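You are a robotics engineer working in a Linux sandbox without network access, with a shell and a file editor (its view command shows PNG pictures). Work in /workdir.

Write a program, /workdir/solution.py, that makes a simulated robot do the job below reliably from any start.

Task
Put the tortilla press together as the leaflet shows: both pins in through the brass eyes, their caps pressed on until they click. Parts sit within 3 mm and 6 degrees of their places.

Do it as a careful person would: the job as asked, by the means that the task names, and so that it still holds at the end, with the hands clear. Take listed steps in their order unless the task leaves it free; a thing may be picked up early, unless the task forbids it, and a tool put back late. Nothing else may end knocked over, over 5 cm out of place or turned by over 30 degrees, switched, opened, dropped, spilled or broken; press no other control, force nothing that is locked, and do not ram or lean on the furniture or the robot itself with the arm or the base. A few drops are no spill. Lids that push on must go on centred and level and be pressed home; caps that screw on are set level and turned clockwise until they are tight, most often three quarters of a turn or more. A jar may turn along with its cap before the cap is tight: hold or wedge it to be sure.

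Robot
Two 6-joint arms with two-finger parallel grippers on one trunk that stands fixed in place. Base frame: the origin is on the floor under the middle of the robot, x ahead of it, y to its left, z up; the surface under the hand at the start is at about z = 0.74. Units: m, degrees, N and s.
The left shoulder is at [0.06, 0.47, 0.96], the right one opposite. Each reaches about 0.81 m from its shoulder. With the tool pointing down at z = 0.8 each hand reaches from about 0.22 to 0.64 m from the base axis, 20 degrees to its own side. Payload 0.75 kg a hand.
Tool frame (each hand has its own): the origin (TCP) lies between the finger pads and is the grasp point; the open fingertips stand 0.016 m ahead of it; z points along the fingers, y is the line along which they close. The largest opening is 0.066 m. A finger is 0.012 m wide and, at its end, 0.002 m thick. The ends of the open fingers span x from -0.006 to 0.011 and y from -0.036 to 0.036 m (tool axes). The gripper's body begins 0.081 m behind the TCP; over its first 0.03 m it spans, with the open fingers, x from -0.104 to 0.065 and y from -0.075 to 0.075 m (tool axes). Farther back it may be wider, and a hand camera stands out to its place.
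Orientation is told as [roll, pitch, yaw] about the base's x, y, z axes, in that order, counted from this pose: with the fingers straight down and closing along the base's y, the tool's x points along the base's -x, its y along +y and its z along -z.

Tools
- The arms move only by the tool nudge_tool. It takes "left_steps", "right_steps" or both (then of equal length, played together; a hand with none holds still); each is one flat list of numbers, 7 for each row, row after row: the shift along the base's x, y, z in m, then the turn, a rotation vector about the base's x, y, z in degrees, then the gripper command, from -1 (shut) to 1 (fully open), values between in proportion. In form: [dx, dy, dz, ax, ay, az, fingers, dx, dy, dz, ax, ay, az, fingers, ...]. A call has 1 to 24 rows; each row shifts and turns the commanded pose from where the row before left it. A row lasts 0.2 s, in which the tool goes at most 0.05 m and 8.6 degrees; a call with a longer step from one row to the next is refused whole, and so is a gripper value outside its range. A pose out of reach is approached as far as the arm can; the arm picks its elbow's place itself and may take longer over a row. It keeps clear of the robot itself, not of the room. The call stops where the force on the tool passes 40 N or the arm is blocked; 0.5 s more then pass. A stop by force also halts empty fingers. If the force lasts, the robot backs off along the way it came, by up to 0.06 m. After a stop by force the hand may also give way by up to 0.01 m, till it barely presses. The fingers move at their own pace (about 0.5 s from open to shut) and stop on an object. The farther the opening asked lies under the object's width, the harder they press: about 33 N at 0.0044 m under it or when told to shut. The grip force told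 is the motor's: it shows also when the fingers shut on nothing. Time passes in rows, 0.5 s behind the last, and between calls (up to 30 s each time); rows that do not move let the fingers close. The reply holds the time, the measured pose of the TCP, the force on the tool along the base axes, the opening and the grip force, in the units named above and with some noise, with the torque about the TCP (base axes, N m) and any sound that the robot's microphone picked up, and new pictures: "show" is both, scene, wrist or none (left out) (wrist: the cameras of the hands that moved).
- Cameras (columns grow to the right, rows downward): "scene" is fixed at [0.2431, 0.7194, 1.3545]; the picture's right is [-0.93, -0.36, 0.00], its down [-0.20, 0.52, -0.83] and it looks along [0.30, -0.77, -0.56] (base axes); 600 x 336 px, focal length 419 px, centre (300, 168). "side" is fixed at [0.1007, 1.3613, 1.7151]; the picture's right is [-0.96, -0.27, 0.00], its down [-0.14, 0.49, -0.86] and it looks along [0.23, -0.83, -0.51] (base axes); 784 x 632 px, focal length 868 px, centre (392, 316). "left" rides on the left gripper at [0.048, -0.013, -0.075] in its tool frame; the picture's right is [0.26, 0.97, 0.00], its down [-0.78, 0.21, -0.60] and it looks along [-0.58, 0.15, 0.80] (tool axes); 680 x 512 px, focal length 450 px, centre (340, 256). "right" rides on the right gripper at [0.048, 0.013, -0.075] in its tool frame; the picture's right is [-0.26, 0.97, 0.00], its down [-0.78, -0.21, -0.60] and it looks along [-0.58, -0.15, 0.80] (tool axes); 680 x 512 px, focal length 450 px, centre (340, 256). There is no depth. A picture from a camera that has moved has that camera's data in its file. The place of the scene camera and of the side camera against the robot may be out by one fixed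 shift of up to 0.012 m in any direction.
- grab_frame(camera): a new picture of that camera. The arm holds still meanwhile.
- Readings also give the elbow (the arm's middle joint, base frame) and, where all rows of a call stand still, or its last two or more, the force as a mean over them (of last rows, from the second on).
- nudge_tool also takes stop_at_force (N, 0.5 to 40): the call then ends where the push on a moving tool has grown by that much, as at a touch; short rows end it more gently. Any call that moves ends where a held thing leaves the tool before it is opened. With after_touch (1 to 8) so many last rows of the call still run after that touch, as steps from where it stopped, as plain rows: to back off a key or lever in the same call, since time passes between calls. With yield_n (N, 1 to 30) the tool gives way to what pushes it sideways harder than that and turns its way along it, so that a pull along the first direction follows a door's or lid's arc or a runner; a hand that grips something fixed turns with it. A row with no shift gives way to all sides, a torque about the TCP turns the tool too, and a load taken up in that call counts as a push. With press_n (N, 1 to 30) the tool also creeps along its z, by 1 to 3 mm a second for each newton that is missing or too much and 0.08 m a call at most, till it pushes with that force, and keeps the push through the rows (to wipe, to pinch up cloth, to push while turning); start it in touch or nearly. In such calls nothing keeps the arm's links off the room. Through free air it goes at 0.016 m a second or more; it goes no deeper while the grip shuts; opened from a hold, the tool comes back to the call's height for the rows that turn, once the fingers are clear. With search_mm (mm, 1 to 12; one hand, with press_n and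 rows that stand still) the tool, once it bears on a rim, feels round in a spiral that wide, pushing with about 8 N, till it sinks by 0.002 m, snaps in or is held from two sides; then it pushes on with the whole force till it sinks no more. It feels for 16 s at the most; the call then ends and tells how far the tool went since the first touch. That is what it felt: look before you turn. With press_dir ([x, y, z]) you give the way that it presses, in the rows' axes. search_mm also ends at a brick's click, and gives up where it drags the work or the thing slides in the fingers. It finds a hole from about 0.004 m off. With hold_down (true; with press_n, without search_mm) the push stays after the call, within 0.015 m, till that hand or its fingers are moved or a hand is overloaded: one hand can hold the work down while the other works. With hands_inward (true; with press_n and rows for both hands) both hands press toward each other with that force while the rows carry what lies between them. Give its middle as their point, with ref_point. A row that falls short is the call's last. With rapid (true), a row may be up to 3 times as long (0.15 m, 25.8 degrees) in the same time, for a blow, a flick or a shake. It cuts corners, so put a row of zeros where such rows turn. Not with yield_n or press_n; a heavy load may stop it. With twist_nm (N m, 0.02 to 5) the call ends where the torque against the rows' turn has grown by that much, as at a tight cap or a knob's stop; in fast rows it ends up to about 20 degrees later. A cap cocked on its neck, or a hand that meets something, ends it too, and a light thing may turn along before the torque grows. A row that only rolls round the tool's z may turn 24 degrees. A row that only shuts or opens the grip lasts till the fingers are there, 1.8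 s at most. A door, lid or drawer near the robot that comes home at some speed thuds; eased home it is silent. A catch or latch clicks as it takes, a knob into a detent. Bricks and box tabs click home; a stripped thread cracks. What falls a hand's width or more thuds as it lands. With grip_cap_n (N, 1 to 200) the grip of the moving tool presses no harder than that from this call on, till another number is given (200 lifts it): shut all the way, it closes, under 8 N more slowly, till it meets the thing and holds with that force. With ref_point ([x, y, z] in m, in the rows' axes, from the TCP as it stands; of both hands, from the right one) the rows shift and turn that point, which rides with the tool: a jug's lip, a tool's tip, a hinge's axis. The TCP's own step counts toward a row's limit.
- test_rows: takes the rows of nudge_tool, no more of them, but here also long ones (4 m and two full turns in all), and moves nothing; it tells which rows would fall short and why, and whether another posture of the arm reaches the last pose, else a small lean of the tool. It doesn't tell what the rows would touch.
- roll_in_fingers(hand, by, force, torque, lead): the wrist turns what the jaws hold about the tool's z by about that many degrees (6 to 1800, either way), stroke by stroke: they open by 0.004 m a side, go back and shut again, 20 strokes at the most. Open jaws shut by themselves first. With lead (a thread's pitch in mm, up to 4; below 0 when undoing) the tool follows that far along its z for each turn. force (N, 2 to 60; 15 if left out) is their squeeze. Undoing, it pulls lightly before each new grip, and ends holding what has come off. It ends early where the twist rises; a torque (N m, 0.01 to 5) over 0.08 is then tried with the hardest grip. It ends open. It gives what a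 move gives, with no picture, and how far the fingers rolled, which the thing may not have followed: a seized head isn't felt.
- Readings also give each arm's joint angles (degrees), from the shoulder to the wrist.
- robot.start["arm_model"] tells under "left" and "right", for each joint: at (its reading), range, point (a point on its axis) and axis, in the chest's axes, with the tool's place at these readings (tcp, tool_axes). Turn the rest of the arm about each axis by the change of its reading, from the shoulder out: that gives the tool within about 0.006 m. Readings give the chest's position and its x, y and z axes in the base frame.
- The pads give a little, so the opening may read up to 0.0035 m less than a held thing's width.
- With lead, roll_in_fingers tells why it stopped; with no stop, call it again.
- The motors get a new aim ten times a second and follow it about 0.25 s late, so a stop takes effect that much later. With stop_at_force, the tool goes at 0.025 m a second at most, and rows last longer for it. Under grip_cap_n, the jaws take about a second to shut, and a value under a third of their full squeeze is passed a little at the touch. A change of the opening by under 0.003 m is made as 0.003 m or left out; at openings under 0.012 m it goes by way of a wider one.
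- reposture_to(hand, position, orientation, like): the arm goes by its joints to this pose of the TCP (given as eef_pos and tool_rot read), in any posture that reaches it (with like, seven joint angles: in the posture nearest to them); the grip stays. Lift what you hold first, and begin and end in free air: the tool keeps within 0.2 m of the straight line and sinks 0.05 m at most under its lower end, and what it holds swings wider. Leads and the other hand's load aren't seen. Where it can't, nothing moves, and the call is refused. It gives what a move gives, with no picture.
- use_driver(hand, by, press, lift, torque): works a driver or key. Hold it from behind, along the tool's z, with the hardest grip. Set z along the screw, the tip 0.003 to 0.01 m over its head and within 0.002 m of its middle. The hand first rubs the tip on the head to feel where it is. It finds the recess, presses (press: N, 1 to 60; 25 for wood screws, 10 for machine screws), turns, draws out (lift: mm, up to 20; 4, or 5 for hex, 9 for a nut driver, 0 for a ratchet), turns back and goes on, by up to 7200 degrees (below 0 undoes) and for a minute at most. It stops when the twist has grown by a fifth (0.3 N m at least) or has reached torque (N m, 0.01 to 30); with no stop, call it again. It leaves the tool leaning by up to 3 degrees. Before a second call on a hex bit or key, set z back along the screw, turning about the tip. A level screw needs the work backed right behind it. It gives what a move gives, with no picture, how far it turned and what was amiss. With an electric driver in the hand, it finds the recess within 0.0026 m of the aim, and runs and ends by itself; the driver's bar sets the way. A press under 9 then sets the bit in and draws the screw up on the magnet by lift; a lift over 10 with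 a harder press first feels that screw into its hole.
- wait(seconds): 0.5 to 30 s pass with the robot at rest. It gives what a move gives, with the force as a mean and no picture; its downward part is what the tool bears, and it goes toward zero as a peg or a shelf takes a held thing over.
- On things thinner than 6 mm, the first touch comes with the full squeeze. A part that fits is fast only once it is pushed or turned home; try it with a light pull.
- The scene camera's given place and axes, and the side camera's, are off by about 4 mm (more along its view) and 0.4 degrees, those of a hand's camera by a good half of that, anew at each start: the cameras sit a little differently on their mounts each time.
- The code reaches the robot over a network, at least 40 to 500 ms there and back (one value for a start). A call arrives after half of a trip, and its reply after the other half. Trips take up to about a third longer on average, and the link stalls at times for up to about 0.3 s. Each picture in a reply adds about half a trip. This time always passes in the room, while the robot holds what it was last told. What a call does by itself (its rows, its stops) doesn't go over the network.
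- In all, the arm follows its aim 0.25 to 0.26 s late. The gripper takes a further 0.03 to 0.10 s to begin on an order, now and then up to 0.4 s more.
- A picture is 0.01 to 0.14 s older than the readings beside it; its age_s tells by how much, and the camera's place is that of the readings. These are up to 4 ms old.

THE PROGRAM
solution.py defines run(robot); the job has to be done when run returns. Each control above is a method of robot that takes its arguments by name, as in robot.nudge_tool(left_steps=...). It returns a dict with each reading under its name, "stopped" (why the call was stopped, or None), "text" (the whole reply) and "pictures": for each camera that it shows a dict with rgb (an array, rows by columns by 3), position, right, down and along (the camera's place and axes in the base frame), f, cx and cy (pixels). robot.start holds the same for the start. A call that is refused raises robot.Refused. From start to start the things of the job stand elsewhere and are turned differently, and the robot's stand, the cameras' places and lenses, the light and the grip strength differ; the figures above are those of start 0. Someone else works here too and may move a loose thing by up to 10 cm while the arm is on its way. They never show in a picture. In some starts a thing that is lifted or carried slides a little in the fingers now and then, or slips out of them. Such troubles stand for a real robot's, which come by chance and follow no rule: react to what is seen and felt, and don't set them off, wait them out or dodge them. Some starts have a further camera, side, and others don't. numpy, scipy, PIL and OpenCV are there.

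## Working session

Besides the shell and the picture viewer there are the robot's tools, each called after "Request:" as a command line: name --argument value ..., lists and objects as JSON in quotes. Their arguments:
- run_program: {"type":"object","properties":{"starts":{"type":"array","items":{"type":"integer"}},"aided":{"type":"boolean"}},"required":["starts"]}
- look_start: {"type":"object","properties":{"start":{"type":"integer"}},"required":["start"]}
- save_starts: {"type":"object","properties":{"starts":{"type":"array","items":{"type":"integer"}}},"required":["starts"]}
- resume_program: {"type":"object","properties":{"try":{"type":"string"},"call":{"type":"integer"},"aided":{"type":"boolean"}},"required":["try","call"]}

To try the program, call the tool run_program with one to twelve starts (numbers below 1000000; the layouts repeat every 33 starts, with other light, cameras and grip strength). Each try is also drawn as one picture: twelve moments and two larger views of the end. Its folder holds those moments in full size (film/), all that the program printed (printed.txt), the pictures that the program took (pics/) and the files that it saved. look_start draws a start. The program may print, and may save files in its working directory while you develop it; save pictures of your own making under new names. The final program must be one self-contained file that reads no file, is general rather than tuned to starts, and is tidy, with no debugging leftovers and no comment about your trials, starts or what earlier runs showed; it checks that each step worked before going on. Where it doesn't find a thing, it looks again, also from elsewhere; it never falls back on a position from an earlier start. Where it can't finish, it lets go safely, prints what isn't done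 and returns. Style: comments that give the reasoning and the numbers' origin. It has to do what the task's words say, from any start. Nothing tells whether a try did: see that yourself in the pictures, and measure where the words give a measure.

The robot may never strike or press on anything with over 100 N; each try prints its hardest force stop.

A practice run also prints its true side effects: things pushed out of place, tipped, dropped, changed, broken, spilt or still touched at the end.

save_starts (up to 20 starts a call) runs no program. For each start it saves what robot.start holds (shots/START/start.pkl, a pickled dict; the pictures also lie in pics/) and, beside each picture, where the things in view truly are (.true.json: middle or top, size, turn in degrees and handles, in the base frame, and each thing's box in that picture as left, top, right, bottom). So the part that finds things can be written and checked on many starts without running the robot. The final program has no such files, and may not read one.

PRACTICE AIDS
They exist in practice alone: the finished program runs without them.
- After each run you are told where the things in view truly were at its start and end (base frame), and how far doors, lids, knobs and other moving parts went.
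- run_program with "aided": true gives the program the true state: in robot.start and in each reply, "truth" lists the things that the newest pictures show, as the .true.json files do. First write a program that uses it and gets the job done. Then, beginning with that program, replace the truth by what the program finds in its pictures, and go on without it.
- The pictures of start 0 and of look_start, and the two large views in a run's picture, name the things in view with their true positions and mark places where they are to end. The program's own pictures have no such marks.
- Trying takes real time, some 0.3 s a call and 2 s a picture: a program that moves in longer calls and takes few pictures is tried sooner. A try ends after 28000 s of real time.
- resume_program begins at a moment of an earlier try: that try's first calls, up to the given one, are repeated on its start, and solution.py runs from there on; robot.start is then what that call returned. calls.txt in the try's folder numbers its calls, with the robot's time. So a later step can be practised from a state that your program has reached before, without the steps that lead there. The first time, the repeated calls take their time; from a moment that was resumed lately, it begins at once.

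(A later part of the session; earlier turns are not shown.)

```bash
cd /workdir && cat src/40_world.py
```

```text
# ------------------------------------------------------------------------------ what is where

def links(side, q):
    """The frames of upper arm, forearm and tool at joint angles q; `side` is 1 for the right arm, else -1."""
    q = np.moveaxis(np.asarray(q, float), -1, 0)
    upper = shift(60, -470 * side, 960) @ turn("z", side * q[0]) @ turn("y", q[1])
    fore = upper @ shift(59.55, 0, 300) @ turn("y", q[2]) @ turn("z", side * q[3])
    return upper, fore, fore @ shift(z=300) @ turn("y", q[4]) @ turn("z", side * q[5]) @ shift(z=199.7)


def joints_for(side, T):
    """The joint angles that give tool pose T, with the elbow up. Out of reach, the elbow is straight."""
    wrist = T[..., :3, 3] - 199.7 * T[..., :3, 2] - (60, -470 * side, 960)
    reach, upper, crook = length(wrist), np.hypot(59.55, 300), np.arctan2(59.55, 300)
    swing = np.arctan2(wrist[..., 1], wrist[..., 0])
    bend = np.arccos(np.clip((reach ** 2 - upper ** 2 - 300 ** 2) / (600 * upper), -1, 1))
    lean = np.arccos(wrist[..., 2] / reach) - np.arctan2(300 * np.sin(bend), upper + 300 * np.cos(bend))
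    R = inverse(turn("z", swing / RAD) @ turn("y", (lean + bend) / RAD)) @ T
    return np.stack([side * swing, lean - crook, bend + crook, side * np.arctan2(R[..., 1, 2], R[..., 0, 2]),
                     np.arccos(np.clip(R[..., 2, 2], -1, 1)), side * np.arctan2(R[..., 2, 1], -R[..., 2, 0])], -1) / RAD


def spread_of(distance, angle):
    return np.repeat([distance, angle], 3).astype(float)


UPPER_ARM = [box(ROBOT, (-25, 25), (-25, 25), (0, 270)), box(ROBOT, (-25, 90), (-45, 45), (250, 330))]
FOREARM = [box(ROBOT, (-22, 22), (-25, 25), (0, 200)), box(ROBOT, (-28, 28), (-55, 55), (190, 320))]


class Linkage:
    """Where an arm's tool is, going by its joints. Each joint's zero and the arm's foot are a little off."""

    def __init__(self, world, side):
        self.world, self.side = world, side
        self.joints, self.errors = np.zeros(6), np.zeros(9)
        self.rows = world.enlist(self, (1.2, 1.0, 1.2, 3.2, 3.0, 3.2, 6, 6, 6))

    def links(self, q):
        return [shift(*self.errors[6:]) @ T for T in links(self.side, q + self.errors[:6])]

    def joints_for(self, T):
        return joints_for(self.side, shift(*-self.errors[6:]) @ T) - self.errors[:6]

    def set(self, joints):
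        self.joints = joints
        self.upper, self.fore, self.pose = self.links(joints)

    def jacobian(self):
        """The tool's twist, in its own frame, for a degree of each joint."""
        moved = inverse(self.pose) @ self.links(self.joints + 1e-3 * np.eye(6))[2]
        return np.c_[moved[:, :3, 3], moved[:, (2, 0, 1), (1, 2, 0)] / RAD].T / 1e-3

    def slopes(self):
        J = np.zeros((6, len(self.world.covariance)))
        J[:, self.rows] = np.c_[self.jacobian(), np.r_[self.pose[:3, :3].T, np.zeros((3, 3))]]
        return J

    def correct(self, step):
        self.errors = self.errors + step
        self.set(self.joints)


class Frame:
    """A pose that is being estimated: `local` in its parent's frame, or in the room's if it has no parent."""

    def __init__(self, world, parent, local, spread):
        self.world, self.parent, self.local = world, parent, local
        self.rows = world.enlist(self, spread)

    @property
    def pose(self):
        return self.parent.pose @ self.local if self.parent else self.local

    def slopes(self):
        """How the pose's twist depends on the filter's errors."""
        J = np.eye(len(self.world.covariance))[self.rows]
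        return J + adjoint(inverse(self.local)) @ self.parent.slopes() if self.parent else J

    def seen_from(self, other):
        """The pose in another frame, with its slopes."""
        if other is None:
            return self.pose, self.slopes()
        T = inverse(other.pose) @ self.pose
        return T, self.slopes() - adjoint(inverse(T)) @ other.slopes()

    def doubt(self, other, point=(0, 0, 0)):
        """The covariance of one of this frame's points against another frame, in the room's axes."""
        H = self.pose[:3, :3] @ adjoint(shift(*-np.array(point)))[:3] @ self.seen_from(other)[1]
        return H @ self.world.covariance @ H.T

    def correct(self, step):
        self.local = self.local @ twist_pose(step)

    def loosen(self, spread, frame=np.eye(4)):
        """Allows for an unseen motion, whose spread is told in a frame within this one."""
        A = adjoint(frame) * spread
        self.world.covariance[self.rows, self.rows] += A @ A.T

    def attach(self, parent):
        self.local, H = self.seen_from(parent)
        self.parent = parent
        self.world.recast(self.rows, H)

    def restart(self, parent, local, spread, frame=np.eye(4)):
        self.parent, self.local = parent, local
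        self.world.recast(self.rows, 0)
        self.loosen(spread, frame)


class Camera(Frame):
    def __init__(self, world, name, parent, local, spread):
        super().__init__(world, parent, local, spread)
        self.name, self.grey = name, BOARD_RGB

    def balance(self, picture):
        """Takes the board's colour as this camera sees it: the commonest near-grey before the robot."""
        pixels = picture.project(apply(inverse(self.pose), grid(range(260, 680, 5), range(-450, 450, 5), [BOARD])))
        pixels = pixels[picture.holds(pixels)]
        if len(pixels):
            logs = read(picture.logs, pixels[None])[0]
            for slack in (1.0, 0.6, 0.35):
                r, g, b = (logs - self.grey).T
                near = (abs(r) < 0.25 + 0.15 * slack) & (abs(r - g) < 0.12 * slack) & (abs(g - b) < 0.09 * slack)
                if near.sum() > 200:
                    self.grey = np.median(logs[near], 0)


class Thing(Frame):
    def __init__(self, world, kind):
        super().__init__(world, None, shift(), np.zeros(6))
        self.kind, self.solids = kind, MODELS[kind]
        self.skin = skin_of(self.solids)
        self.middle = (self.skin.min(0) + self.skin.max(0)) / 2
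        self.known = False
        self.fits = []

    @property
    def body(self):
        return self.solids, self.pose

    @property
    def seen(self):
        """Whether the latest pictures showed it where it is thought to be."""
        return any(fit.quality > GOOD_FIT for fit in self.fits)


GOOD_FIT = 0.42                         # right fits mostly score 0.55 to 0.9, wrong ones under 0.35
JOLT = spread_of(7, 7)                  # what a knock or a slip in the fingers may do to a thing
LYING = np.array([60, 60, 0.5, 0.5, 0.5, 30])
LYING_ANYHOW = np.array([60, 60, 5, 5, 5, 30])


class World:
    """A Kalman filter over the errors of all the frames."""

    def __init__(self):
        self.covariance, self.members, self.arms = np.zeros((0, 0)), [], []
        # The large things come first, as their fits narrow the search for the small ones.
        self.things = [Thing(self, kind) for kind in
                       ("base", "plate", "board", "lever", "leaflet", "block", "pin", "pin", "cap", "cap")]
        self.base, self.plate, self.board, self.lever, self.leaflet, self.block = self.things[:6]
        self.pins, self.caps = self.things[6:8], self.things[8:]
        self.reserved = []                  # room in which nothing is to be set down

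    def enlist(self, member, spread):
        rows = slice(len(self.covariance), len(self.covariance) + len(spread))
        self.covariance = np.pad(self.covariance, (0, len(spread)))
        self.covariance[rows, rows] = np.diag(np.square(spread))
        self.members.append(member)
        return rows

    def recast(self, rows, H):
        F = np.eye(len(self.covariance))
        F[rows] = H
        self.covariance = F @ self.covariance @ F.T

    def bodies(self, without=()):
        return [thing.body for thing in self.things if thing.known and thing not in without]

    def measure(self, frame, origin, information, pull):
        """Takes in a measured twist of `frame` against `origin`, as its information and that times the twist."""
        T, H = frame.seen_from(origin)
        shared = self.covariance @ H.T
        spread = H @ shared
        damping = np.linalg.inv(np.eye(6) + information @ spread)
        wanted = T @ twist_pose(spread @ damping @ pull)
        gain = shared @ np.linalg.inv(spread + 1e-9 * np.eye(6))
        # The errors are too large for one linear step to land on the wanted pose.
        for _ in range(3):
            step = gain @ twist_of(inverse(frame.pose) @ (origin.pose if origin else np.eye(4)) @ wanted)
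            for member in self.members:
                member.correct(step[member.rows])
        H = frame.seen_from(origin)[1]
        shared = self.covariance @ H.T
        loss = shared @ np.linalg.solve(np.eye(6) + information @ H @ shared, information) @ shared.T
        self.covariance = self.covariance - (loss + loss.T) / 2

    def absorb(self, frame, fit):
        """Takes in a fit, allowing for what the model and the readings may be off by."""
        eye = inverse(fit.pose)[:3, 3]
        sight = fit.centre - eye
        # An outline a little too wide or narrow looks like a change of distance.
        depth = sight * (0.15 + 0.2 * length(sight) / fit.picture.f) / fit.extent
        noise = np.diag(spread_of(0.1 + 0.0006 * length(sight), 0.1 + 8 / fit.extent) ** 2)
        noise[:3, :3] += np.outer(depth, depth)
        A = adjoint(shift(*fit.centre))
        damping = np.linalg.inv(np.eye(6) + fit.information @ A @ noise @ A.T)
        self.measure(frame, fit.picture.camera, damping @ fit.information, damping @ fit.pull)

    def others(self, thing, camera):
        """Everything else that a camera may see, in its frame."""
        bodies = self.bodies(without=[thing])
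        for arm in self.arms:
            bodies += [(arm.fingers[:2], arm.tool.pose)] if arm.camera is camera else arm.bodies()
        back = inverse(camera.pose)
        return [(solids, back @ T) for solids, T in bodies]

    def fit(self, picture, thing, search=None):
        T, H = thing.seen_from(picture.camera)
        spread = H @ self.covariance @ H.T + np.diag(spread_of(0.2, 0.1) ** 2)
        return Fit(picture, thing.solids, T, spread, self.others(thing, picture.camera), search)

    def track(self, picture, thing):
        """Fits a thing where it is expected or, if that matches much better, a little way off."""
        fit = self.fit(picture, thing)
        if fit.size < 6:
            return
        if fit.quality < 0.65 and fit.size > 15:
            before = self.covariance.copy()
            thing.loosen(JOLT, shift(*fit.centre))
            jolted = self.fit(picture, thing)
            if jolted.quality > max(fit.quality + 0.12, GOOD_FIT + 0.1) and jolted.size > 0.6 * fit.size:
                fit = jolted
            else:
                self.covariance = before
        if fit.quality > GOOD_FIT:
            self.absorb(thing, fit)
        thing.fits.append(fit)

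    def observe(self, pictures, things=None):
        for thing in self.things:
            thing.fits = []
            if thing.known and thing in (things or self.things):
                thing.loosen(spread_of(0.06, 0.02))
                for picture in pictures:
                    self.track(picture, thing)

    def levels_for(self, thing):
        """The heights of the surfaces on which a thing may lie."""
        if thing in (self.board, self.leaflet):
            return [TABLE]
        if thing.kind in ("pin", "cap", "block"):
            return [BOARD, TABLE] + [BOARD + 40] * (self.plate.parent is self.base)
        return [BOARD]

    def places(self, picture, kind, rest, level, near):
        """Level frames on a grid, where the picture might show such a thing resting."""
        if kind == "board":
            x, y, yaw = grid(range(330, 630, 12), range(-220, 221, 12), range(-105, -74, 3)).T
        elif kind == "leaflet":
            x, y, yaw = (grid(range(230, 430, 12), range(-360, 361, 15), range(-120, -59, 5))
                         + (*self.board.pose[:2, 3], 0)).T
        else:
            # Some pixel of the thing's most telling colour must show this point of it.
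            colour = WALNUT if kind in ("base", "plate") else MODELS[kind][0].colour
            points = top_view(kind, rest)[colour]
            anchor = points[np.minimum(length(points - points[:, None]), 15).sum(1).argmin()]
            step, turns = (8, 60) if colour == WALNUT else (4, 48 if kind == "pin" else 16)
            if self.board.known:
                spots = apply(self.board.pose, grid(range(-470, 471, step), range(-230, 311, step), [0]))
            else:
                spots = grid(range(220, 780, step), range(-560, 561, step), [0.0])
            spots[:, 2] = level + anchor[2]
            pixels = picture.project(apply(inverse(picture.camera.pose), spots))
            spots = spots[picture.holds(pixels) & (picture.like(colour, pixels) > 0.5)]
            if near is not None:
                spots = spots[length(spots[:, :2] - near[:2]) < 150]
            return (shift(*spots.T)[:, None] @ turn("z", np.arange(turns) * 360 / turns) @ shift(*-anchor)).reshape(-1, 4, 4)
        return shift(x, y, level) @ turn("z", yaw)

    def proposals(self, picture, thing, levels, near):
        """Poses at which the picture's colours suit the thing, the best first."""
        found, picture = [], picture.without(self.others(thing, picture.camera))
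        for rest, level in itertools.product(range(len(RESTS[thing.kind])), levels):
            places = self.places(picture, thing.kind, rest, level, near)
            if level in (TABLE, BOARD) and self.board.known and thing is not self.leaflet:
                middles = apply(inverse(self.board.pose) @ places @ RESTS[thing.kind][rest], thing.middle)
                outside = (abs(middles[:, :2]) - (340, 165)).max(1)
                places = places[outside < 8 if level == BOARD else outside > -3]
            found += [(score * (0.9 if rest else 1), T) for score, T in rank_by_colour(picture, thing.kind, rest, places, 8)]
        return [T for _, T in sorted(found, key=lambda item: -item[0])]

    def snapshot(self):
        return self.covariance.copy(), [dict(vars(member)) for member in self.members]

    def restore(self, snapshot):
        self.covariance = snapshot[0].copy()
        for member, state in zip(self.members, snapshot[1]):
            vars(member).update(state)

    def find(self, thing, pictures, levels=(BOARD, TABLE), lying=LYING, near=None):
        """Looks for a thing afresh. Of the poses that any picture suggests, takes the one they all bear out best."""
        thing.fits = []
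        best = self.snapshot()
        thing.known = False
        start = self.snapshot()
        record, tried = 0.0, []
        for picture in pictures:
            self.restore(start)
            for T in self.proposals(picture, thing, levels, near)[:7]:
                self.restore(start)
                level = inverse(T) @ shift(*apply(T, thing.middle))
                thing.restart(None, T, lying, level)
                A = adjoint(level) * ((25, 8, 0.5, 0.1, 0.1, 2) if thing is self.board else (5, 5, 0.5, 0.5, 0.5, 4))
                fit = self.fit(picture, thing, search=A @ A.T)
                marks = apply(picture.camera.pose @ fit.pose, thing.skin[::7])
                if fit.quality < GOOD_FIT or any(length(marks - old).max() < 2.5 for old in tried):
                    continue
                tried.append(marks)
                self.absorb(thing, fit)
                thing.known, thing.fits = True, [fit]
                for other in pictures:
                    if other is not picture:
                        thing.fits.append(self.fit(other, thing))
                        if thing.fits[-1].quality > GOOD_FIT:
                            self.absorb(thing, thing.fits[-1])
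                score = sum(np.sqrt(fit.size) * (fit.quality - 0.35) for fit in thing.fits if fit.size >= 3)
                if score > record:
                    record, best = score, self.snapshot()
        self.restore(best)
        return record > 0
```

```bash
cd /workdir && cat src/50_arm.py src/60_plan.py src/70_rig.py
```

```text
# -------------------------------------------------------------------------------------- arms

OPEN = 66.0
PINCH = np.array([4.5, 0, 10])          # the middle of what the fingertips hold
FLEX = spread_of(0.9, 0.2)              # what the joints' zeros leave unexplained of the tool's pose
# How the joints follow their commands, in degrees: what they sag, what they trail when they move, and
# what they give for each N m of load.
SAG = np.array([0, 0.9, 0.6, -0.1, 0.1, 0])
FRICTION = np.array([0.28, 0.62, 0.42, 0.1, 0.1, 0.22])
GIVE = np.array([0.7, 0.22, 0.35, 0.8, 0.42, 2.4])


def camera_pose(data):
    u, _, v = np.linalg.svd(np.c_[data["right"], data["down"], data["along"]])
    return pose(u @ v, np.multiply(data["position"], 1000))


class Arm:
    """One arm: where it is, what it holds, and how far its soft joints rest from their command."""

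    def __init__(self, world, name, reply):
        self.world, self.name = world, name
        self.side = 1 if name == "right" else -1
        self.linkage = Linkage(world, self.side)
        self.tool = Frame(world, self.linkage, shift(), FLEX)
        mount = inverse(self.tool_reading(reply)) @ camera_pose(reply["pictures"][name])
        self.camera = Camera(world, name, self.tool, mount, spread_of(2.5, 0.3))
        self.read(reply)
        self.command, self.lean, self.opening, self.held = self.joints, np.zeros(6), OPEN, None
        # A joint that has just moved rests at its command + sag - friction * its direction.
        self.lag = np.c_[SAG, FRICTION]
        self.lag_covariance = np.tile(np.diag([0.5, 0.08]) ** 2, (6, 1, 1))
        world.arms.append(self)

    def tool_reading(self, reply):
        R = Rotation.from_euler("xyz", reply[self.name + "_tool_rot"], degrees=True).as_matrix()
        return pose(R * (-1, 1, -1), np.multiply(reply[self.name + "_eef_pos"], 1000))

    def read(self, reply):
        self.width = 1000 * reply[self.name + "_gripper_width"]
        self.force = np.array(reply.get(self.name + "_mean force", reply[self.name + "_ft_force"]))
        # The tool's place is told more finely than the joints' angles are.
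        joints = joints_for(self.side, self.tool_reading(reply))
        # What the links give under load changes with the posture.
        kept = np.exp(-length(joints - self.joints) / 60)
        self.tool.local = twist_pose(kept * twist_of(self.tool.local))
        self.world.recast(self.tool.rows, kept * np.eye(len(self.world.covariance))[self.tool.rows])
        self.tool.loosen(FLEX * np.sqrt(1 - kept ** 2))
        self.linkage.set(joints)

    @property
    def joints(self):
        return self.linkage.joints

    @property
    def fingers(self):
        return fingers(round(2 * max(self.width, 0)) / 2)

    @property
    def other(self):
        return next(arm for arm in self.world.arms if arm is not self)

    def joints_for(self, T):
        return self.linkage.joints_for(T @ inverse(self.tool.local))

    def line_to(self, goal):
        """Postures along the straight way to a tool pose."""
        step = difference(goal, self.tool.pose)
        shares = np.linspace(0, 1, int(length(step) / 15) + 2)[1:]
        way = self.joints_for(np.array([between(self.tool.pose, goal, share) for share in shares]))
        if not np.isfinite(strain(way, -8)).all() or abs(np.diff([self.joints, *way], axis=0)).max() > 40:
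            raise Trouble(f"the {self.name} arm cannot go straight on")
        return way

    def bodies(self):
        return [(self.fingers + PALM, self.tool.pose), (FOREARM, self.linkage.fore), (UPPER_ARM, self.linkage.upper)]

    def see_fingers(self, picture):
        """The fingers' outline tells how the camera sits on the hand."""
        T, H = self.tool.seen_from(self.camera)
        fit = Fit(picture, self.fingers[:2], T, H @ self.world.covariance @ H.T, [])
        if fit.quality > GOOD_FIT:
            self.world.absorb(self.tool, fit)
        return fit

    def commands_for(self, path, push):
        """Commands that lead the joints along a path and build up the force `push` at the fingertips.

        A joint that need not move keeps its command.
        """
        J = (adjoint(shift(*-PINCH)) @ self.linkage.jacobian())[:3] / RAD / 1000
        leans = np.linspace(self.lean, GIVE * (push @ self.linkage.pose[:3, :3] @ J), len(path) + 1)
        commands, command, at = [], self.command - self.lean, self.joints
        self.heading = np.zeros(6)
        for q, self.lean in zip(path, leans[1:]):
            moving = abs(q - at) > 0.03
            self.heading = np.where(moving, np.sign(q - at), self.heading)
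            command = np.where(moving, q - self.lag[:, 0] + self.lag[:, 1] * self.heading, command)
            at = np.where(moving, q, at)
            commands.append(command + self.lean)
        return commands

    def learn_lag(self, before):
        """One small Kalman filter for each joint's sag and friction, fed after a move through free air."""
        travel = min(length(self.joints - before), 60)
        for j, P in enumerate(self.lag_covariance):
            P += np.diag([0.04 + 0.01 * travel, 0.01 + 0.001 * travel]) ** 2
            if self.heading[j]:
                h = np.array([1, -self.heading[j]])
                gain = P @ h / (h @ P @ h + 0.15 ** 2)
                self.lag[j] += gain * (self.joints[j] - self.command[j] - h @ self.lag[j])
                P -= np.outer(gain, h @ P)


# ---------------------------------------------------------------------------------- planning

# Well inside the joints' ranges, and away from the straight elbow and wrist, where the robot's own
# inverse kinematics would not follow the joint commands.
LOWEST = np.array([-60, -60, 29, -150, 14, -168])
HIGHEST = np.array([100, 66, 160, 150, 120, 168])
GROUND = ([box(WOOD, (-500, 1500), (-1500, 1500), (TABLE - 200, TABLE))], shift())
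STAND = ([box(GREY, (-500, 170), (-800, 800), (0, 845))], shift())
# Beyond the board's ends stand things of other jobs, which have no models: the hands stay above them.
CLUTTER = [box(GREY, (side * 500, side * 1100), (-250, 500), (0, 150)) for side in (-1, 1)]


def strain(q, spare=0):
    """What speaks against a posture: 0 for an easy one, infinite for one without so many degrees to spare."""
    edge = np.minimum(q - LOWEST, HIGHEST - q)
    return np.where((edge > spare).all(-1), (np.maximum(1 - edge / 22, 0) ** 2).sum(-1), np.inf)


def obstacles(arm, without=(), other_arm=True):
    world = arm.world
    bodies = world.bodies([arm.held, *without]) + [GROUND, STAND]
    if world.board.known:
        bodies.append((CLUTTER, world.board.pose))
    else:
        bodies.append((GROUND[0], shift(z=150)))
    if not world.leaflet.known:
        behind = world.board.pose[0, 3] + 290 if world.board.known else 680
        bodies += [(MODELS["leaflet"], shift(behind, y, TABLE) @ turn("z", -90)) for y in (-400, 0, 400)]
    return bodies + (arm.other.bodies() if other_arm else [])


def clearance(arm, q, bodies, width=None, load=True, limit=40.0):
    """How near the hand, its wrist and its load come to the bodies, for each posture."""
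    points = skin_of((arm.fingers if width is None else fingers(width)) + PALM)
    if load and arm.held:
        points = np.vstack([points, apply(arm.held.local, arm.held.skin)])
    _, fore, tool = arm.linkage.links(q)
    return gap(np.concatenate([apply(tool @ arm.tool.local, points), apply(fore, FOREARM[1].skin[::3])], -2), bodies, limit)


def travel(a, b):
    """Roughly how far the hand goes between two postures."""
    return length((b - a) * (9, 9, 7, 4, 4.5, 3))


def route(arm, goal, margin=25.0):
    """Postures to pass on the way to the goal, or None. The way leads over things by leaning the arm back."""
    bodies, start = obstacles(arm), arm.joints
    ends = clearance(arm, np.array([start, goal]), bodies)

    def is_free(a, b):
        q = np.linspace(a, b, int(travel(a, b) / 18) + 2)
        # The margin may shrink only toward an end that is itself close to something.
        need = np.minimum(margin, np.minimum(ends[0] + travel(start, q) / 6, ends[1] + travel(goal, q) / 6) - 1)
        return (clearance(arm, q, bodies) >= need).all()

    rng = np.random.default_rng(0)
    lifts = [np.array([0, -lift, 0.4 * lift, 0, 0, 0]) for lift in (0, 6, 13, 22, 34)]
    ways = [[start + a, goal + b] for a in lifts for b in lifts]
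    ways += [[(start + goal) / 2 + lifts[3] + rng.normal(0, (15, 15, 20, 25, 25, 30))] for _ in range(40)]
    ways = [[start, *way, goal] for way in ways if (np.array(way) > np.minimum(LOWEST, start) - 1).all()
            and (np.array(way) < np.maximum(HIGHEST, start) + 1).all()]
    for way in sorted(ways, key=lambda way: sum(travel(a, b) for a, b in zip(way, way[1:]))):
        if all(is_free(a, b) for a, b in zip(way, way[1:])):
            return way[1:]
    return None


def viewpoints(arm, points, distances, facing, subject):
    """Postures from which the hand's camera sees the points from one of the sides `facing`, the best
    first, and what speaks against the best."""
    rng, count = np.random.default_rng(1), 6000
    target = points.mean(0)
    swing = np.arctan2(target[1] + 470 * arm.side, target[0] - 60) / RAD
    tool = (turn("z", swing) @ turn("y", rng.uniform(95, 200, count)) @ turn("x", rng.uniform(-50, 50, count))
            @ turn("z", rng.uniform(-160, 160, count)))
    # The fingers fill the picture's lower corners, so the target goes above its middle.
    sight = unit(np.c_[rng.uniform(-0.25, 0.25, count), rng.uniform(-0.3, -0.1, count), np.ones(count)])
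    camera = tool @ arm.camera.local
    away = -np.einsum("nij,nj->ni", camera[:, :3, :3], sight)
    distance = rng.uniform(*distances, count)
    tool[:, :3, 3] = target + away * distance[:, None] - camera[:, :3, 3]
    q, askew = arm.joints_for(tool), angle_between(away, np.reshape(facing, (-1, 1, 3))).min(0) / 55
    cost = np.where(askew < 1, askew ** 2 + strain(q) + travel(arm.joints, q) / 2000 + distance / distances[1], np.inf)
    best = np.argsort(cost)[:min(400, np.isfinite(cost).sum())]
    best = best[clearance(arm, q[best], obstacles(arm)) > 30][:50] if len(best) else best
    scene = arm.world.bodies([subject]) + arm.other.bodies()
    for i in best:
        back = inverse(tool[i] @ arm.camera.local)
        seen = apply(back, points)
        own = [(fingers(OPEN)[:2], tool[i])]
        shown = cast([(solids, back @ T) for solids, T in scene + own], unit(seen))[0] > length(seen) - 3
        shown &= (abs(seen[:, :2]) < (0.72, 0.53) * seen[:, 2:]).all(1)
        cost[i] += 5 * (1 - shown.mean())
    return q[best[np.argsort(cost[best])]], cost[best].min(initial=np.inf)


# ------------------------------------------------------------------------------------ moving

class Trouble(Exception):
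    """A step did not go as planned."""


PARKED = np.array([5.0, -28, 112, 0, 85, 0])
NO_PUSH = np.zeros(3)


class Rig:
    """Moves the arms along joint paths, making up for their sag and friction."""

    def __init__(self, robot):
        self.robot, self.world = robot, World()
        self.arms = [Arm(self.world, name, robot.start) for name in ("left", "right")]
        self.clicked = False
        for arm in self.arms:
            self.recommand(arm)

    def take(self, reply):
        self.clicked |= "click" in reply["text"]
        for arm in self.arms:
            arm.read(reply)

    def recommand(self, arm):
        """The robot does not tell its commanded pose, so at the start and after a stop it is given a known one."""
        arm.command, arm.lean = arm.joints - arm.lag[:, 0], np.zeros(6)
        T = links(arm.side, arm.command)[2]
        angles = Rotation.from_matrix(T[:3, :3] * (-1, 1, -1)).as_euler("xyz", degrees=True)
        try:
            self.take(self.robot.reposture_to(hand=arm.name, position=list(T[:3, 3] / 1000), orientation=list(angles)))
        except self.robot.Refused:
            arm.lag_covariance[:, 0, 0] += 1

    def send(self, commands):
        """Plays each arm's joint commands, a row for each or as many as the limits of a row demand."""
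        rows = {}
        for arm, path in commands.items():
            rows[arm] = [arm.command]
            for command in path:
                step = difference(*links(arm.side, [command, rows[arm][-1]])[2])
                pieces = int(max(length(step[:3]) / 47, length(step[3:]) / 8.1)) + 1
                rows[arm] += list(np.linspace(rows[arm][-1], command, pieces + 1)[1:])
        count = max(map(len, rows.values())) + 1        # two rows at rest give the force as a mean
        for first in range(0, count, 24):
            steps = {}
            for arm, path in rows.items():
                part = [path[min(i, len(path) - 1)] for i in range(first, min(first + 24, count) + 1)]
                tools, arm.command = links(arm.side, part)[2], part[-1]
                steps[arm.name + "_steps"] = [float(value) for a, b in zip(tools, tools[1:]) for value in
                                              (*difference(b, a) * spread_of(0.001, 1), 2 * arm.opening / OPEN - 1)]
            reply = self.robot.nudge_tool(**steps)
            self.take(reply)
            if reply["stopped"] or "out of reach" in reply["text"]:
                for arm in commands:
                    self.recommand(arm)
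                raise Trouble(reply["stopped"] or "a pose was out of reach")

    def follow(self, ways, pace=40.0, pushes=None):
        """Leads arms through their postures, about `pace` mm to a row.

        Arms that may touch something are given `pushes`, the forces they are to press with. What they
        then lag is the work's doing, so nothing is learnt from it.
        """
        commands, before = {}, {arm: arm.joints for arm in ways}
        for arm, way in ways.items():
            corners = [arm.joints, *way]
            path = np.vstack([np.linspace(a, b, int(travel(a, b) / 15) + 2) for a, b in zip(corners, corners[1:])])
            tools = links(arm.side, path)[2]
            moves = np.array([difference(b, a) for a, b in zip(tools, tools[1:])])
            rows = np.r_[0, np.cumsum(np.maximum(length(moves[:, :3]) / pace, length(moves[:, 3:]) / min(pace / 4, 7)))]
            # The first and last rows are short ones, so that nothing is jerked.
            shares = np.cumsum([0.4, *np.ones(int(rows[-1] + 0.2)), 0.4])
            wanted = np.array([np.interp(shares / shares[-1] * rows[-1], rows, angles) for angles in path.T]).T
            commands[arm] = arm.commands_for(wanted, pushes[arm] if pushes else NO_PUSH)
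        self.send(commands)
        if not pushes:
            for arm in ways:
                arm.learn_lag(before[arm])

    def go(self, arm, postures):
        """Takes the arm through free air to the first of the postures that it can get to."""
        for goal in postures[:6]:
            way = route(arm, goal)
            if way is not None:
                return self.follow({arm: way}, 24 if arm.held else 40)
        raise Trouble(f"the {arm.name} arm has no free way")

    def slide(self, arm, goal, pace=10.0, push=None):
        self.follow({arm: arm.line_to(goal)}, pace, None if push is None else {arm: push})

    def settle(self, arm, goal, tolerance, point=PINCH, along=Z):
        """Goes to a pose, again and again until a point of the hand is close enough, above all across `along`."""
        for _ in range(7):
            self.slide(arm, goal, 6)
            miss = apply(goal, point) - apply(arm.tool.pose, point)
            if length(miss - 0.5 * along * (miss @ along)) < tolerance:
                break

    def creep(self, arm, start, direction, distance, limit, step=2.5):
        """Advances from the pose `start` in short steps, until the distance is gone or the force reaches the limit."""
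        rest, resisted = arm.force, 0.0
        gone = (arm.tool.pose - start)[:3, 3] @ direction
        for _ in range(int(distance / step) + 12):
            self.slide(arm, shift(*direction * min(gone + step, distance + 1)) @ start, 2, direction * resisted)
            gone = (arm.tool.pose - start)[:3, 3] @ direction
            resisted = max((rest - arm.force) @ direction, 0)
            if gone > distance - 0.5 or resisted > limit:
                break
        return gone

    def relax(self, arm):
        """Takes all push off the arm, so that it does not spring when the fingers open."""
        arm.lean = np.zeros(6)
        self.send({arm: np.linspace(arm.command, arm.joints - arm.lag[:, 0], 4)[1:]})

    def grip(self, arm, opening):
        arm.opening = min(opening, OPEN)
        self.send({arm: [arm.command] * 3})
```

```bash
cd /workdir && cat src/65_grasp.py
```

```text
class Seat:
    """A part's place in the press, and the straight way into it.

    `poses` are the part's equally good poses in the host's frame. The part comes in against the
    direction `out`; its point `lead` meets the mouth when it has `mouth` mm still to go.
    """

    def __init__(self, name, things, host, poses, out, mouth, lead):
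        self.name, self.things, self.host, self.poses = name, things, host, np.reshape(poses, (-1, 4, 4))
        self.out, self.mouth, self.lead = out, mouth, np.array(lead, float)

    def nearest(self, T):
        """The one of the poses that is most like T, in the host's frame."""
        return self.poses[np.einsum("ij,nij->n", (inverse(self.host.pose) @ T)[:3, :3], self.poses[:, :3, :3]).argmax()]

    def misfit(self, thing):
        """How far a thing's leading point is from its place, along the host's axes, and how far it is turned."""
        T, wanted = inverse(self.host.pose) @ thing.pose, self.nearest(thing.pose)
        angle = angle_between(T[:3, 0], X) if len(self.poses) > 2 else length(difference(T, wanted)[3:])
        return apply(T, self.lead) - apply(wanted, self.lead), angle


def seats_of(world):
    """The seats in the leaflet's order."""
    base, rolls = world.base, turn("x", np.arange(0, 360, 7.5))

    def pin_and_cap(name, bore):
        return [Seat(name + " pin", world.pins, base, bore @ shift(CHEEK + 10) @ rolls, X, -TIP - 10, (TIP, 0, 0)),
                Seat(name + " cap", world.caps, base, bore @ shift(-CHEEK - 10) @ rolls, -X, 12, (10, 0, 0))]

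    return [Seat("top plate", [world.plate], base, PLATE_SEAT, Z, 24, (0, 0, 28)),
            *pin_and_cap("hinge", HINGE),
            Seat("wear block", [world.block], world.plate, SOCKET @ turn("z", [0, 180]), Z, 12, (0, 0, -12)),
            Seat("lever", [world.lever], base, FULCRUM @ turn("y", [0, 180]), Z, 26, (0, 0, 0)),
            *pin_and_cap("lever", FULCRUM)]


@functools.lru_cache(maxsize=None)
def grasps(kind):
    """Tool poses in a thing's frame, with the width held and what speaks against fitting the part so held."""
    rows = []
    for (grip, width, depth), tilt, flip in itertools.product(GRIPS[kind], np.arange(0, 360, 7.5), (0, 180)):
        lean = abs(wrap(2 * tilt)) / 2
        # The corners of the fingertips, 11 mm apart, stay 2 mm short of what the thing lies on.
        beyond = min((depth - 2 - 5.5 * np.sin(lean * RAD)) / max(np.cos(lean * RAD), 0.3), 10)
        G = grip @ turn("y", 180 + tilt) @ turn("z", flip) @ shift(-PINCH[0], 0, beyond - 16)
        if kind in ("pin", "cap"):
            # Leaning back from the fork leaves room for the other hand, and lets the camera sight along the pin.
            ahead = grip[:3, 0] @ G[:3, :3]
            pitch = np.arctan2(ahead[2], -ahead[0]) / RAD
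            cost = ((pitch - (38 if kind == "pin" else 46)) / 16) ** 2 if 10 < pitch < 65 else np.inf
        else:
            cost = (lean / 70) ** 2 + length(grip[:3, 3] - GRIPS[kind][0][0][:3, 3]) / 50
            if kind != "block" and G[1, 0] * grip[1, 3] < 0:
                cost += 0.4                 # the hand's camera looks away from the round end
        rows.append((G, width, cost))
    return tuple(map(np.array, zip(*rows)))


def resting_places(world, thing, rests):
    """Poses in which a thing could be set down: on the board, or on the top plate if it is small."""
    # On the board a thing may overhang, so long as its middle stays well inside the edge.
    surfaces = [(world.board, shift(z=12), (308, 132), 22)]
    if thing.kind in ("pin", "cap", "block"):
        surfaces += [(world.plate, shift(x, -103, 16), (12, 60), 12) for x in (-50, 50)]
    places = []
    for (under, surface, half, step), rest in itertools.product(surfaces, rests):
        x, y, yaw = grid(*(range(-h, h + 1, step) for h in half), range(0, 360, 30)).T
        T = under.pose @ surface @ shift(x, y) @ turn("z", yaw) @ shift(*-apply(rest, thing.middle)[:2]) @ rest
        others = world.bodies([thing, world.board, under]) + [(under.solids[1:], under.pose)] + world.reserved
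        T = T[gap(apply(T, [thing.middle]), others) > 20]
        if thing.kind == "pin":
            ends = apply(shift(z=-14) @ T, [[0, 0, 0], [TIP, 0, 0]])
            T = T[(gap(ends[:, :, None], [under.body]) < -2).all(1)]
        for stride in (15, 2):
            T = T[gap(apply(T, thing.skin[::stride]), others, 14) > 13]
        places.append(T)
    return np.concatenate(places)


def backed_off(tool, distance):
    """The pose from which the hand comes at a grasp: partly from above, partly along its fingers."""
    return pose(tool[..., :3, :3], tool[..., :3, 3] + distance * unit(Z - tool[..., :3, 2]))


def opening_for(arm, tool, width, bodies):
    """The widest of a few openings with which the hand can come to a grasp and leave it, or None."""
    q = arm.joints_for(np.array([backed_off(tool, d) for d in (0, 12, 30, 60)]))
    return next((w for w in (width + 24, width + 15, width + 8) if clearance(arm, q, bodies, w, False, 4).min() > 0.3), None)


class Transfer:
    """The first move of the easiest way to bring a thing to its seat, by way of up to two resting places.

    Gives the arm, the grasp, the width held, the whole way's cost and either the resting `place` or,
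    if the thing can go straight to its seat, None there.
    """

    def __init__(self, world, thing, seat, base_pose=None):
        self.world, self.thing, self.seat, self.arms = world, thing, seat, world.arms
        arms, self.later = world.arms, base_pose is not None
        self.tools, self.widths, fitting = grasps(thing.kind)
        host = seat.host.pose
        if self.later:
            host = base_pose if seat.host is world.base else base_pose @ PLATE_SEAT
        self.out = host[:3, :3] @ seat.out
        rests = [RESTS[thing.kind][i] for i in {"pin": [1], "block": [1, 2]}.get(thing.kind, [0])]
        self.poses = [thing.pose[None], host @ seat.poses, resting_places(world, thing, rests)]
        self.tables = [np.hstack([self.costs(arm, poses, stage) for arm in arms]) for stage, poses in enumerate(self.poses)]
        self.tables[1] += np.tile(fitting, len(arms))
        # Testing for room is slow, so only the best way's steps are tested, until one way passes.
        has_room = functools.lru_cache(maxsize=None)(self.has_room)
        for _ in range(400):
            self.cost, steps = self.best_way()
            blocked = next((step for step in steps if not has_room(*step)), None)
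            if blocked is None:
                break
            self.tables[blocked[0]][blocked[1:]] = np.inf
        if blocked or not steps:
            raise Trouble(f"no hand can bring the {thing.kind} to its place")
        hand, grasp = divmod(steps[0][2], len(self.tools))
        self.arm, self.grasp, self.width = arms[hand], self.tools[grasp], self.widths[grasp]
        self.place = self.poses[2][steps[2][1]] if len(steps) > 2 else None
        self.steps = steps

    def costs(self, arm, poses, stage):
        """The strain of each grasp at each pose; stage 0 is where the thing lies, 1 its seat, 2 a resting place."""
        up = poses[:, 2, :3]
        # What lies loose is taken with the fingers closing level, or they would roll it over.
        usable = (up @ self.tools[:, :3, 2].T < -0.45) & (abs(up @ self.tools[:, :3, 1].T) < (0.85 if stage == 1 else 0.25))
        tools = poses[np.nonzero(usable)[0]] @ self.tools[np.nonzero(usable)[1]]
        before = shift(*self.out * (self.seat.mouth + 15)) @ tools if stage == 1 else backed_off(tools, 60)
        table = np.full(usable.shape, np.inf, np.float32)
        table[usable] = strain(arm.joints_for(tools), 4) + strain(arm.joints_for(before), 4) + tools[:, 2, 1] ** 2
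        return table

    def best_way(self):
        """The least cost, and its steps as (stage, pose, hand and grasp): the two ends, then the resting places."""
        start, seats, rests = self.tables[0][0], self.tables[1], self.tables[2]
        end = seats.min(0)

        def way(cost, first, last, *stops):
            return cost, [(0, 0, first), (1, seats[:, last].argmin(), last), *((2, *stop) for stop in stops)]

        def cheapest(extra):
            columns = np.r_[np.nonzero(np.isfinite(extra))[0], 0]
            sums = rests[:, columns] + extra[columns]
            return sums.min(1) + 2, columns[sums.argmin(1)]        # setting a thing down counts as 2

        ways = [way(np.inf if self.later else (start + end).min(), *[(start + end).argmin()] * 2)]
        if ways[0][0] > 2 and len(rests):
            (there, first), (onward, last) = cheapest(start), cheapest(end)
            a = (there + onward).argmin()
            ways.append(way(there[a] + onward[a] - 2, first[a], last[a], (a, first[a]), (a, last[a])))
            if min(ways[0][0], ways[1][0]) > 6:
                into, out_of = rests + there[:, None], rests + onward[:, None]
                middle = (into.min(0) + out_of.min(0)).argmin()
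                a, b = into[:, middle].argmin(), out_of[:, middle].argmin()
                ways.append(way(into[a, middle] + out_of[b, middle], first[a], last[b],
                                (a, first[a]), (a, middle), (b, middle), (b, last[b])))
        cost, steps = min(ways, key=lambda found: found[0])
        return cost, steps if np.isfinite(cost) else []

    def has_room(self, stage, row, column):
        hand, grasp = divmod(column, len(self.tools))
        arm, T, width = self.arms[hand], self.poses[stage][row], self.widths[grasp]
        bodies = obstacles(arm, [self.thing], other_arm=False) + [(self.thing.solids, T)]
        tool = T @ self.tools[grasp]
        if stage == 1 and self.later:
            return True
        if stage == 1:
            q = arm.joints_for(shift(*np.outer(self.out, np.linspace(0, self.seat.mouth + 15, 4))) @ tool)
            if clearance(arm, q, bodies[:-1], width, False, 4).min() < 0.3:
                return False
        return opening_for(arm, tool, width, bodies) is not None


def slid(start, goal, shares, early=0.0):
    """Poses of the base on its way over the board; with `early` above 0 it turns before it shifts."""
    shares = np.asarray(shares, float)
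    bow = early * shares * (1 - shares)
    x, y = (start[:2, 3] + np.multiply.outer(shares - bow, goal[:2, 3] - start[:2, 3])).T
    return shift(x, y, start[2, 3]) @ turn("z", (shares + bow) * wrap(yaw_of(goal) - yaw_of(start))) @ pose(start[:3, :3])


def awkwardness(T):
    """What speaks against working on the base at this pose.

    The shoulders are 940 mm apart, so both hands get at the farther fork with ease only if it is
    about midway between them and at most 520 mm ahead, with its bore running across.
    """
    x, y, _ = max((T @ HINGE)[:3, 3], (T @ FULCRUM)[:3, 3], key=lambda point: point[0])
    return (max(x - 520, 0) / 35) ** 2 + (y / 35) ** 2 + ((abs(yaw_of(T)) - 90) / 12) ** 2


def working_place(world):
    """Where to slide the base: the pose, how early to turn it, and the loose things that are in the way."""
    start, options = world.base.pose, []
    loose = [thing for thing in world.things if thing.known and thing.kind in GRIPS and not thing.parent and thing is not world.base]
    # The base's middle stays 65 mm inside the board's edge, so that it cannot tip.
    nearest = world.board.pose[0, 3] - 100
    for x, y, yaw, early in itertools.product((420, 440, 460), (-40, -20, 0, 20, 40), (-90, 90), (0, -1, 1)):
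        goal = shift(max(x, nearest), y, start[2, 3]) @ turn("z", yaw)
        swept = inverse(slid(start, goal, np.linspace(0.1, 1, 10), early))

        def room(thing, frames):
            return (abs(apply(frames @ thing.pose, thing.skin)[..., :2]) - (90, 125)).max(-1).min()

        in_way = [thing for thing in loose if room(thing, swept) < min(14, room(thing, inverse(start)) - 1)]
        # With the eyes to the left, both pins and both caps have to change hands.
        cost = awkwardness(goal) + 0.6 * len(in_way) + (wrap(yaw - yaw_of(start)) / 75) ** 2 + 3 * (yaw > 0) + 0.1 * abs(early)
        options.append((cost, goal, early, in_way))
    return min(options, key=lambda option: option[0])[1:]


def drag_grip(world, goal, early):
    """The arm, grasp and width by which to slide the base, and its poses as far as that arm can take it."""
    way = slid(world.base.pose, goal, np.linspace(0, 1, 13), early)
    tools, widths, _ = grasps("base")
    options = []
    for arm, (G, width) in itertools.product(world.arms, zip(tools, widths)):
        if G[2, 2] < -0.6:
            strains = np.maximum.accumulate(strain(arm.joints_for(way @ G), 4))
            for last in (4, 8, 12):
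                # The base follows the fork that has farther to go more willingly.
                moved = length((way[last] @ G - way[0] @ G)[:3, 3])
                options.append((strains[last] - last / 6 - moved / 40, arm, G, width, way[:last + 1]))
    for cost, arm, G, width, poses in sorted(options, key=lambda option: option[0]):
        bodies = obstacles(arm, [world.base], other_arm=False)
        if np.isfinite(cost + strain(arm.joints_for(backed_off(poses[[0, -1]] @ G, 60))).sum()) \
                and all(opening_for(arm, T @ G, width, bodies + [(world.base.solids, T)]) for T in poses[::4]):
            return arm, G, width, poses
    raise Trouble("no hand can get at the base")
```

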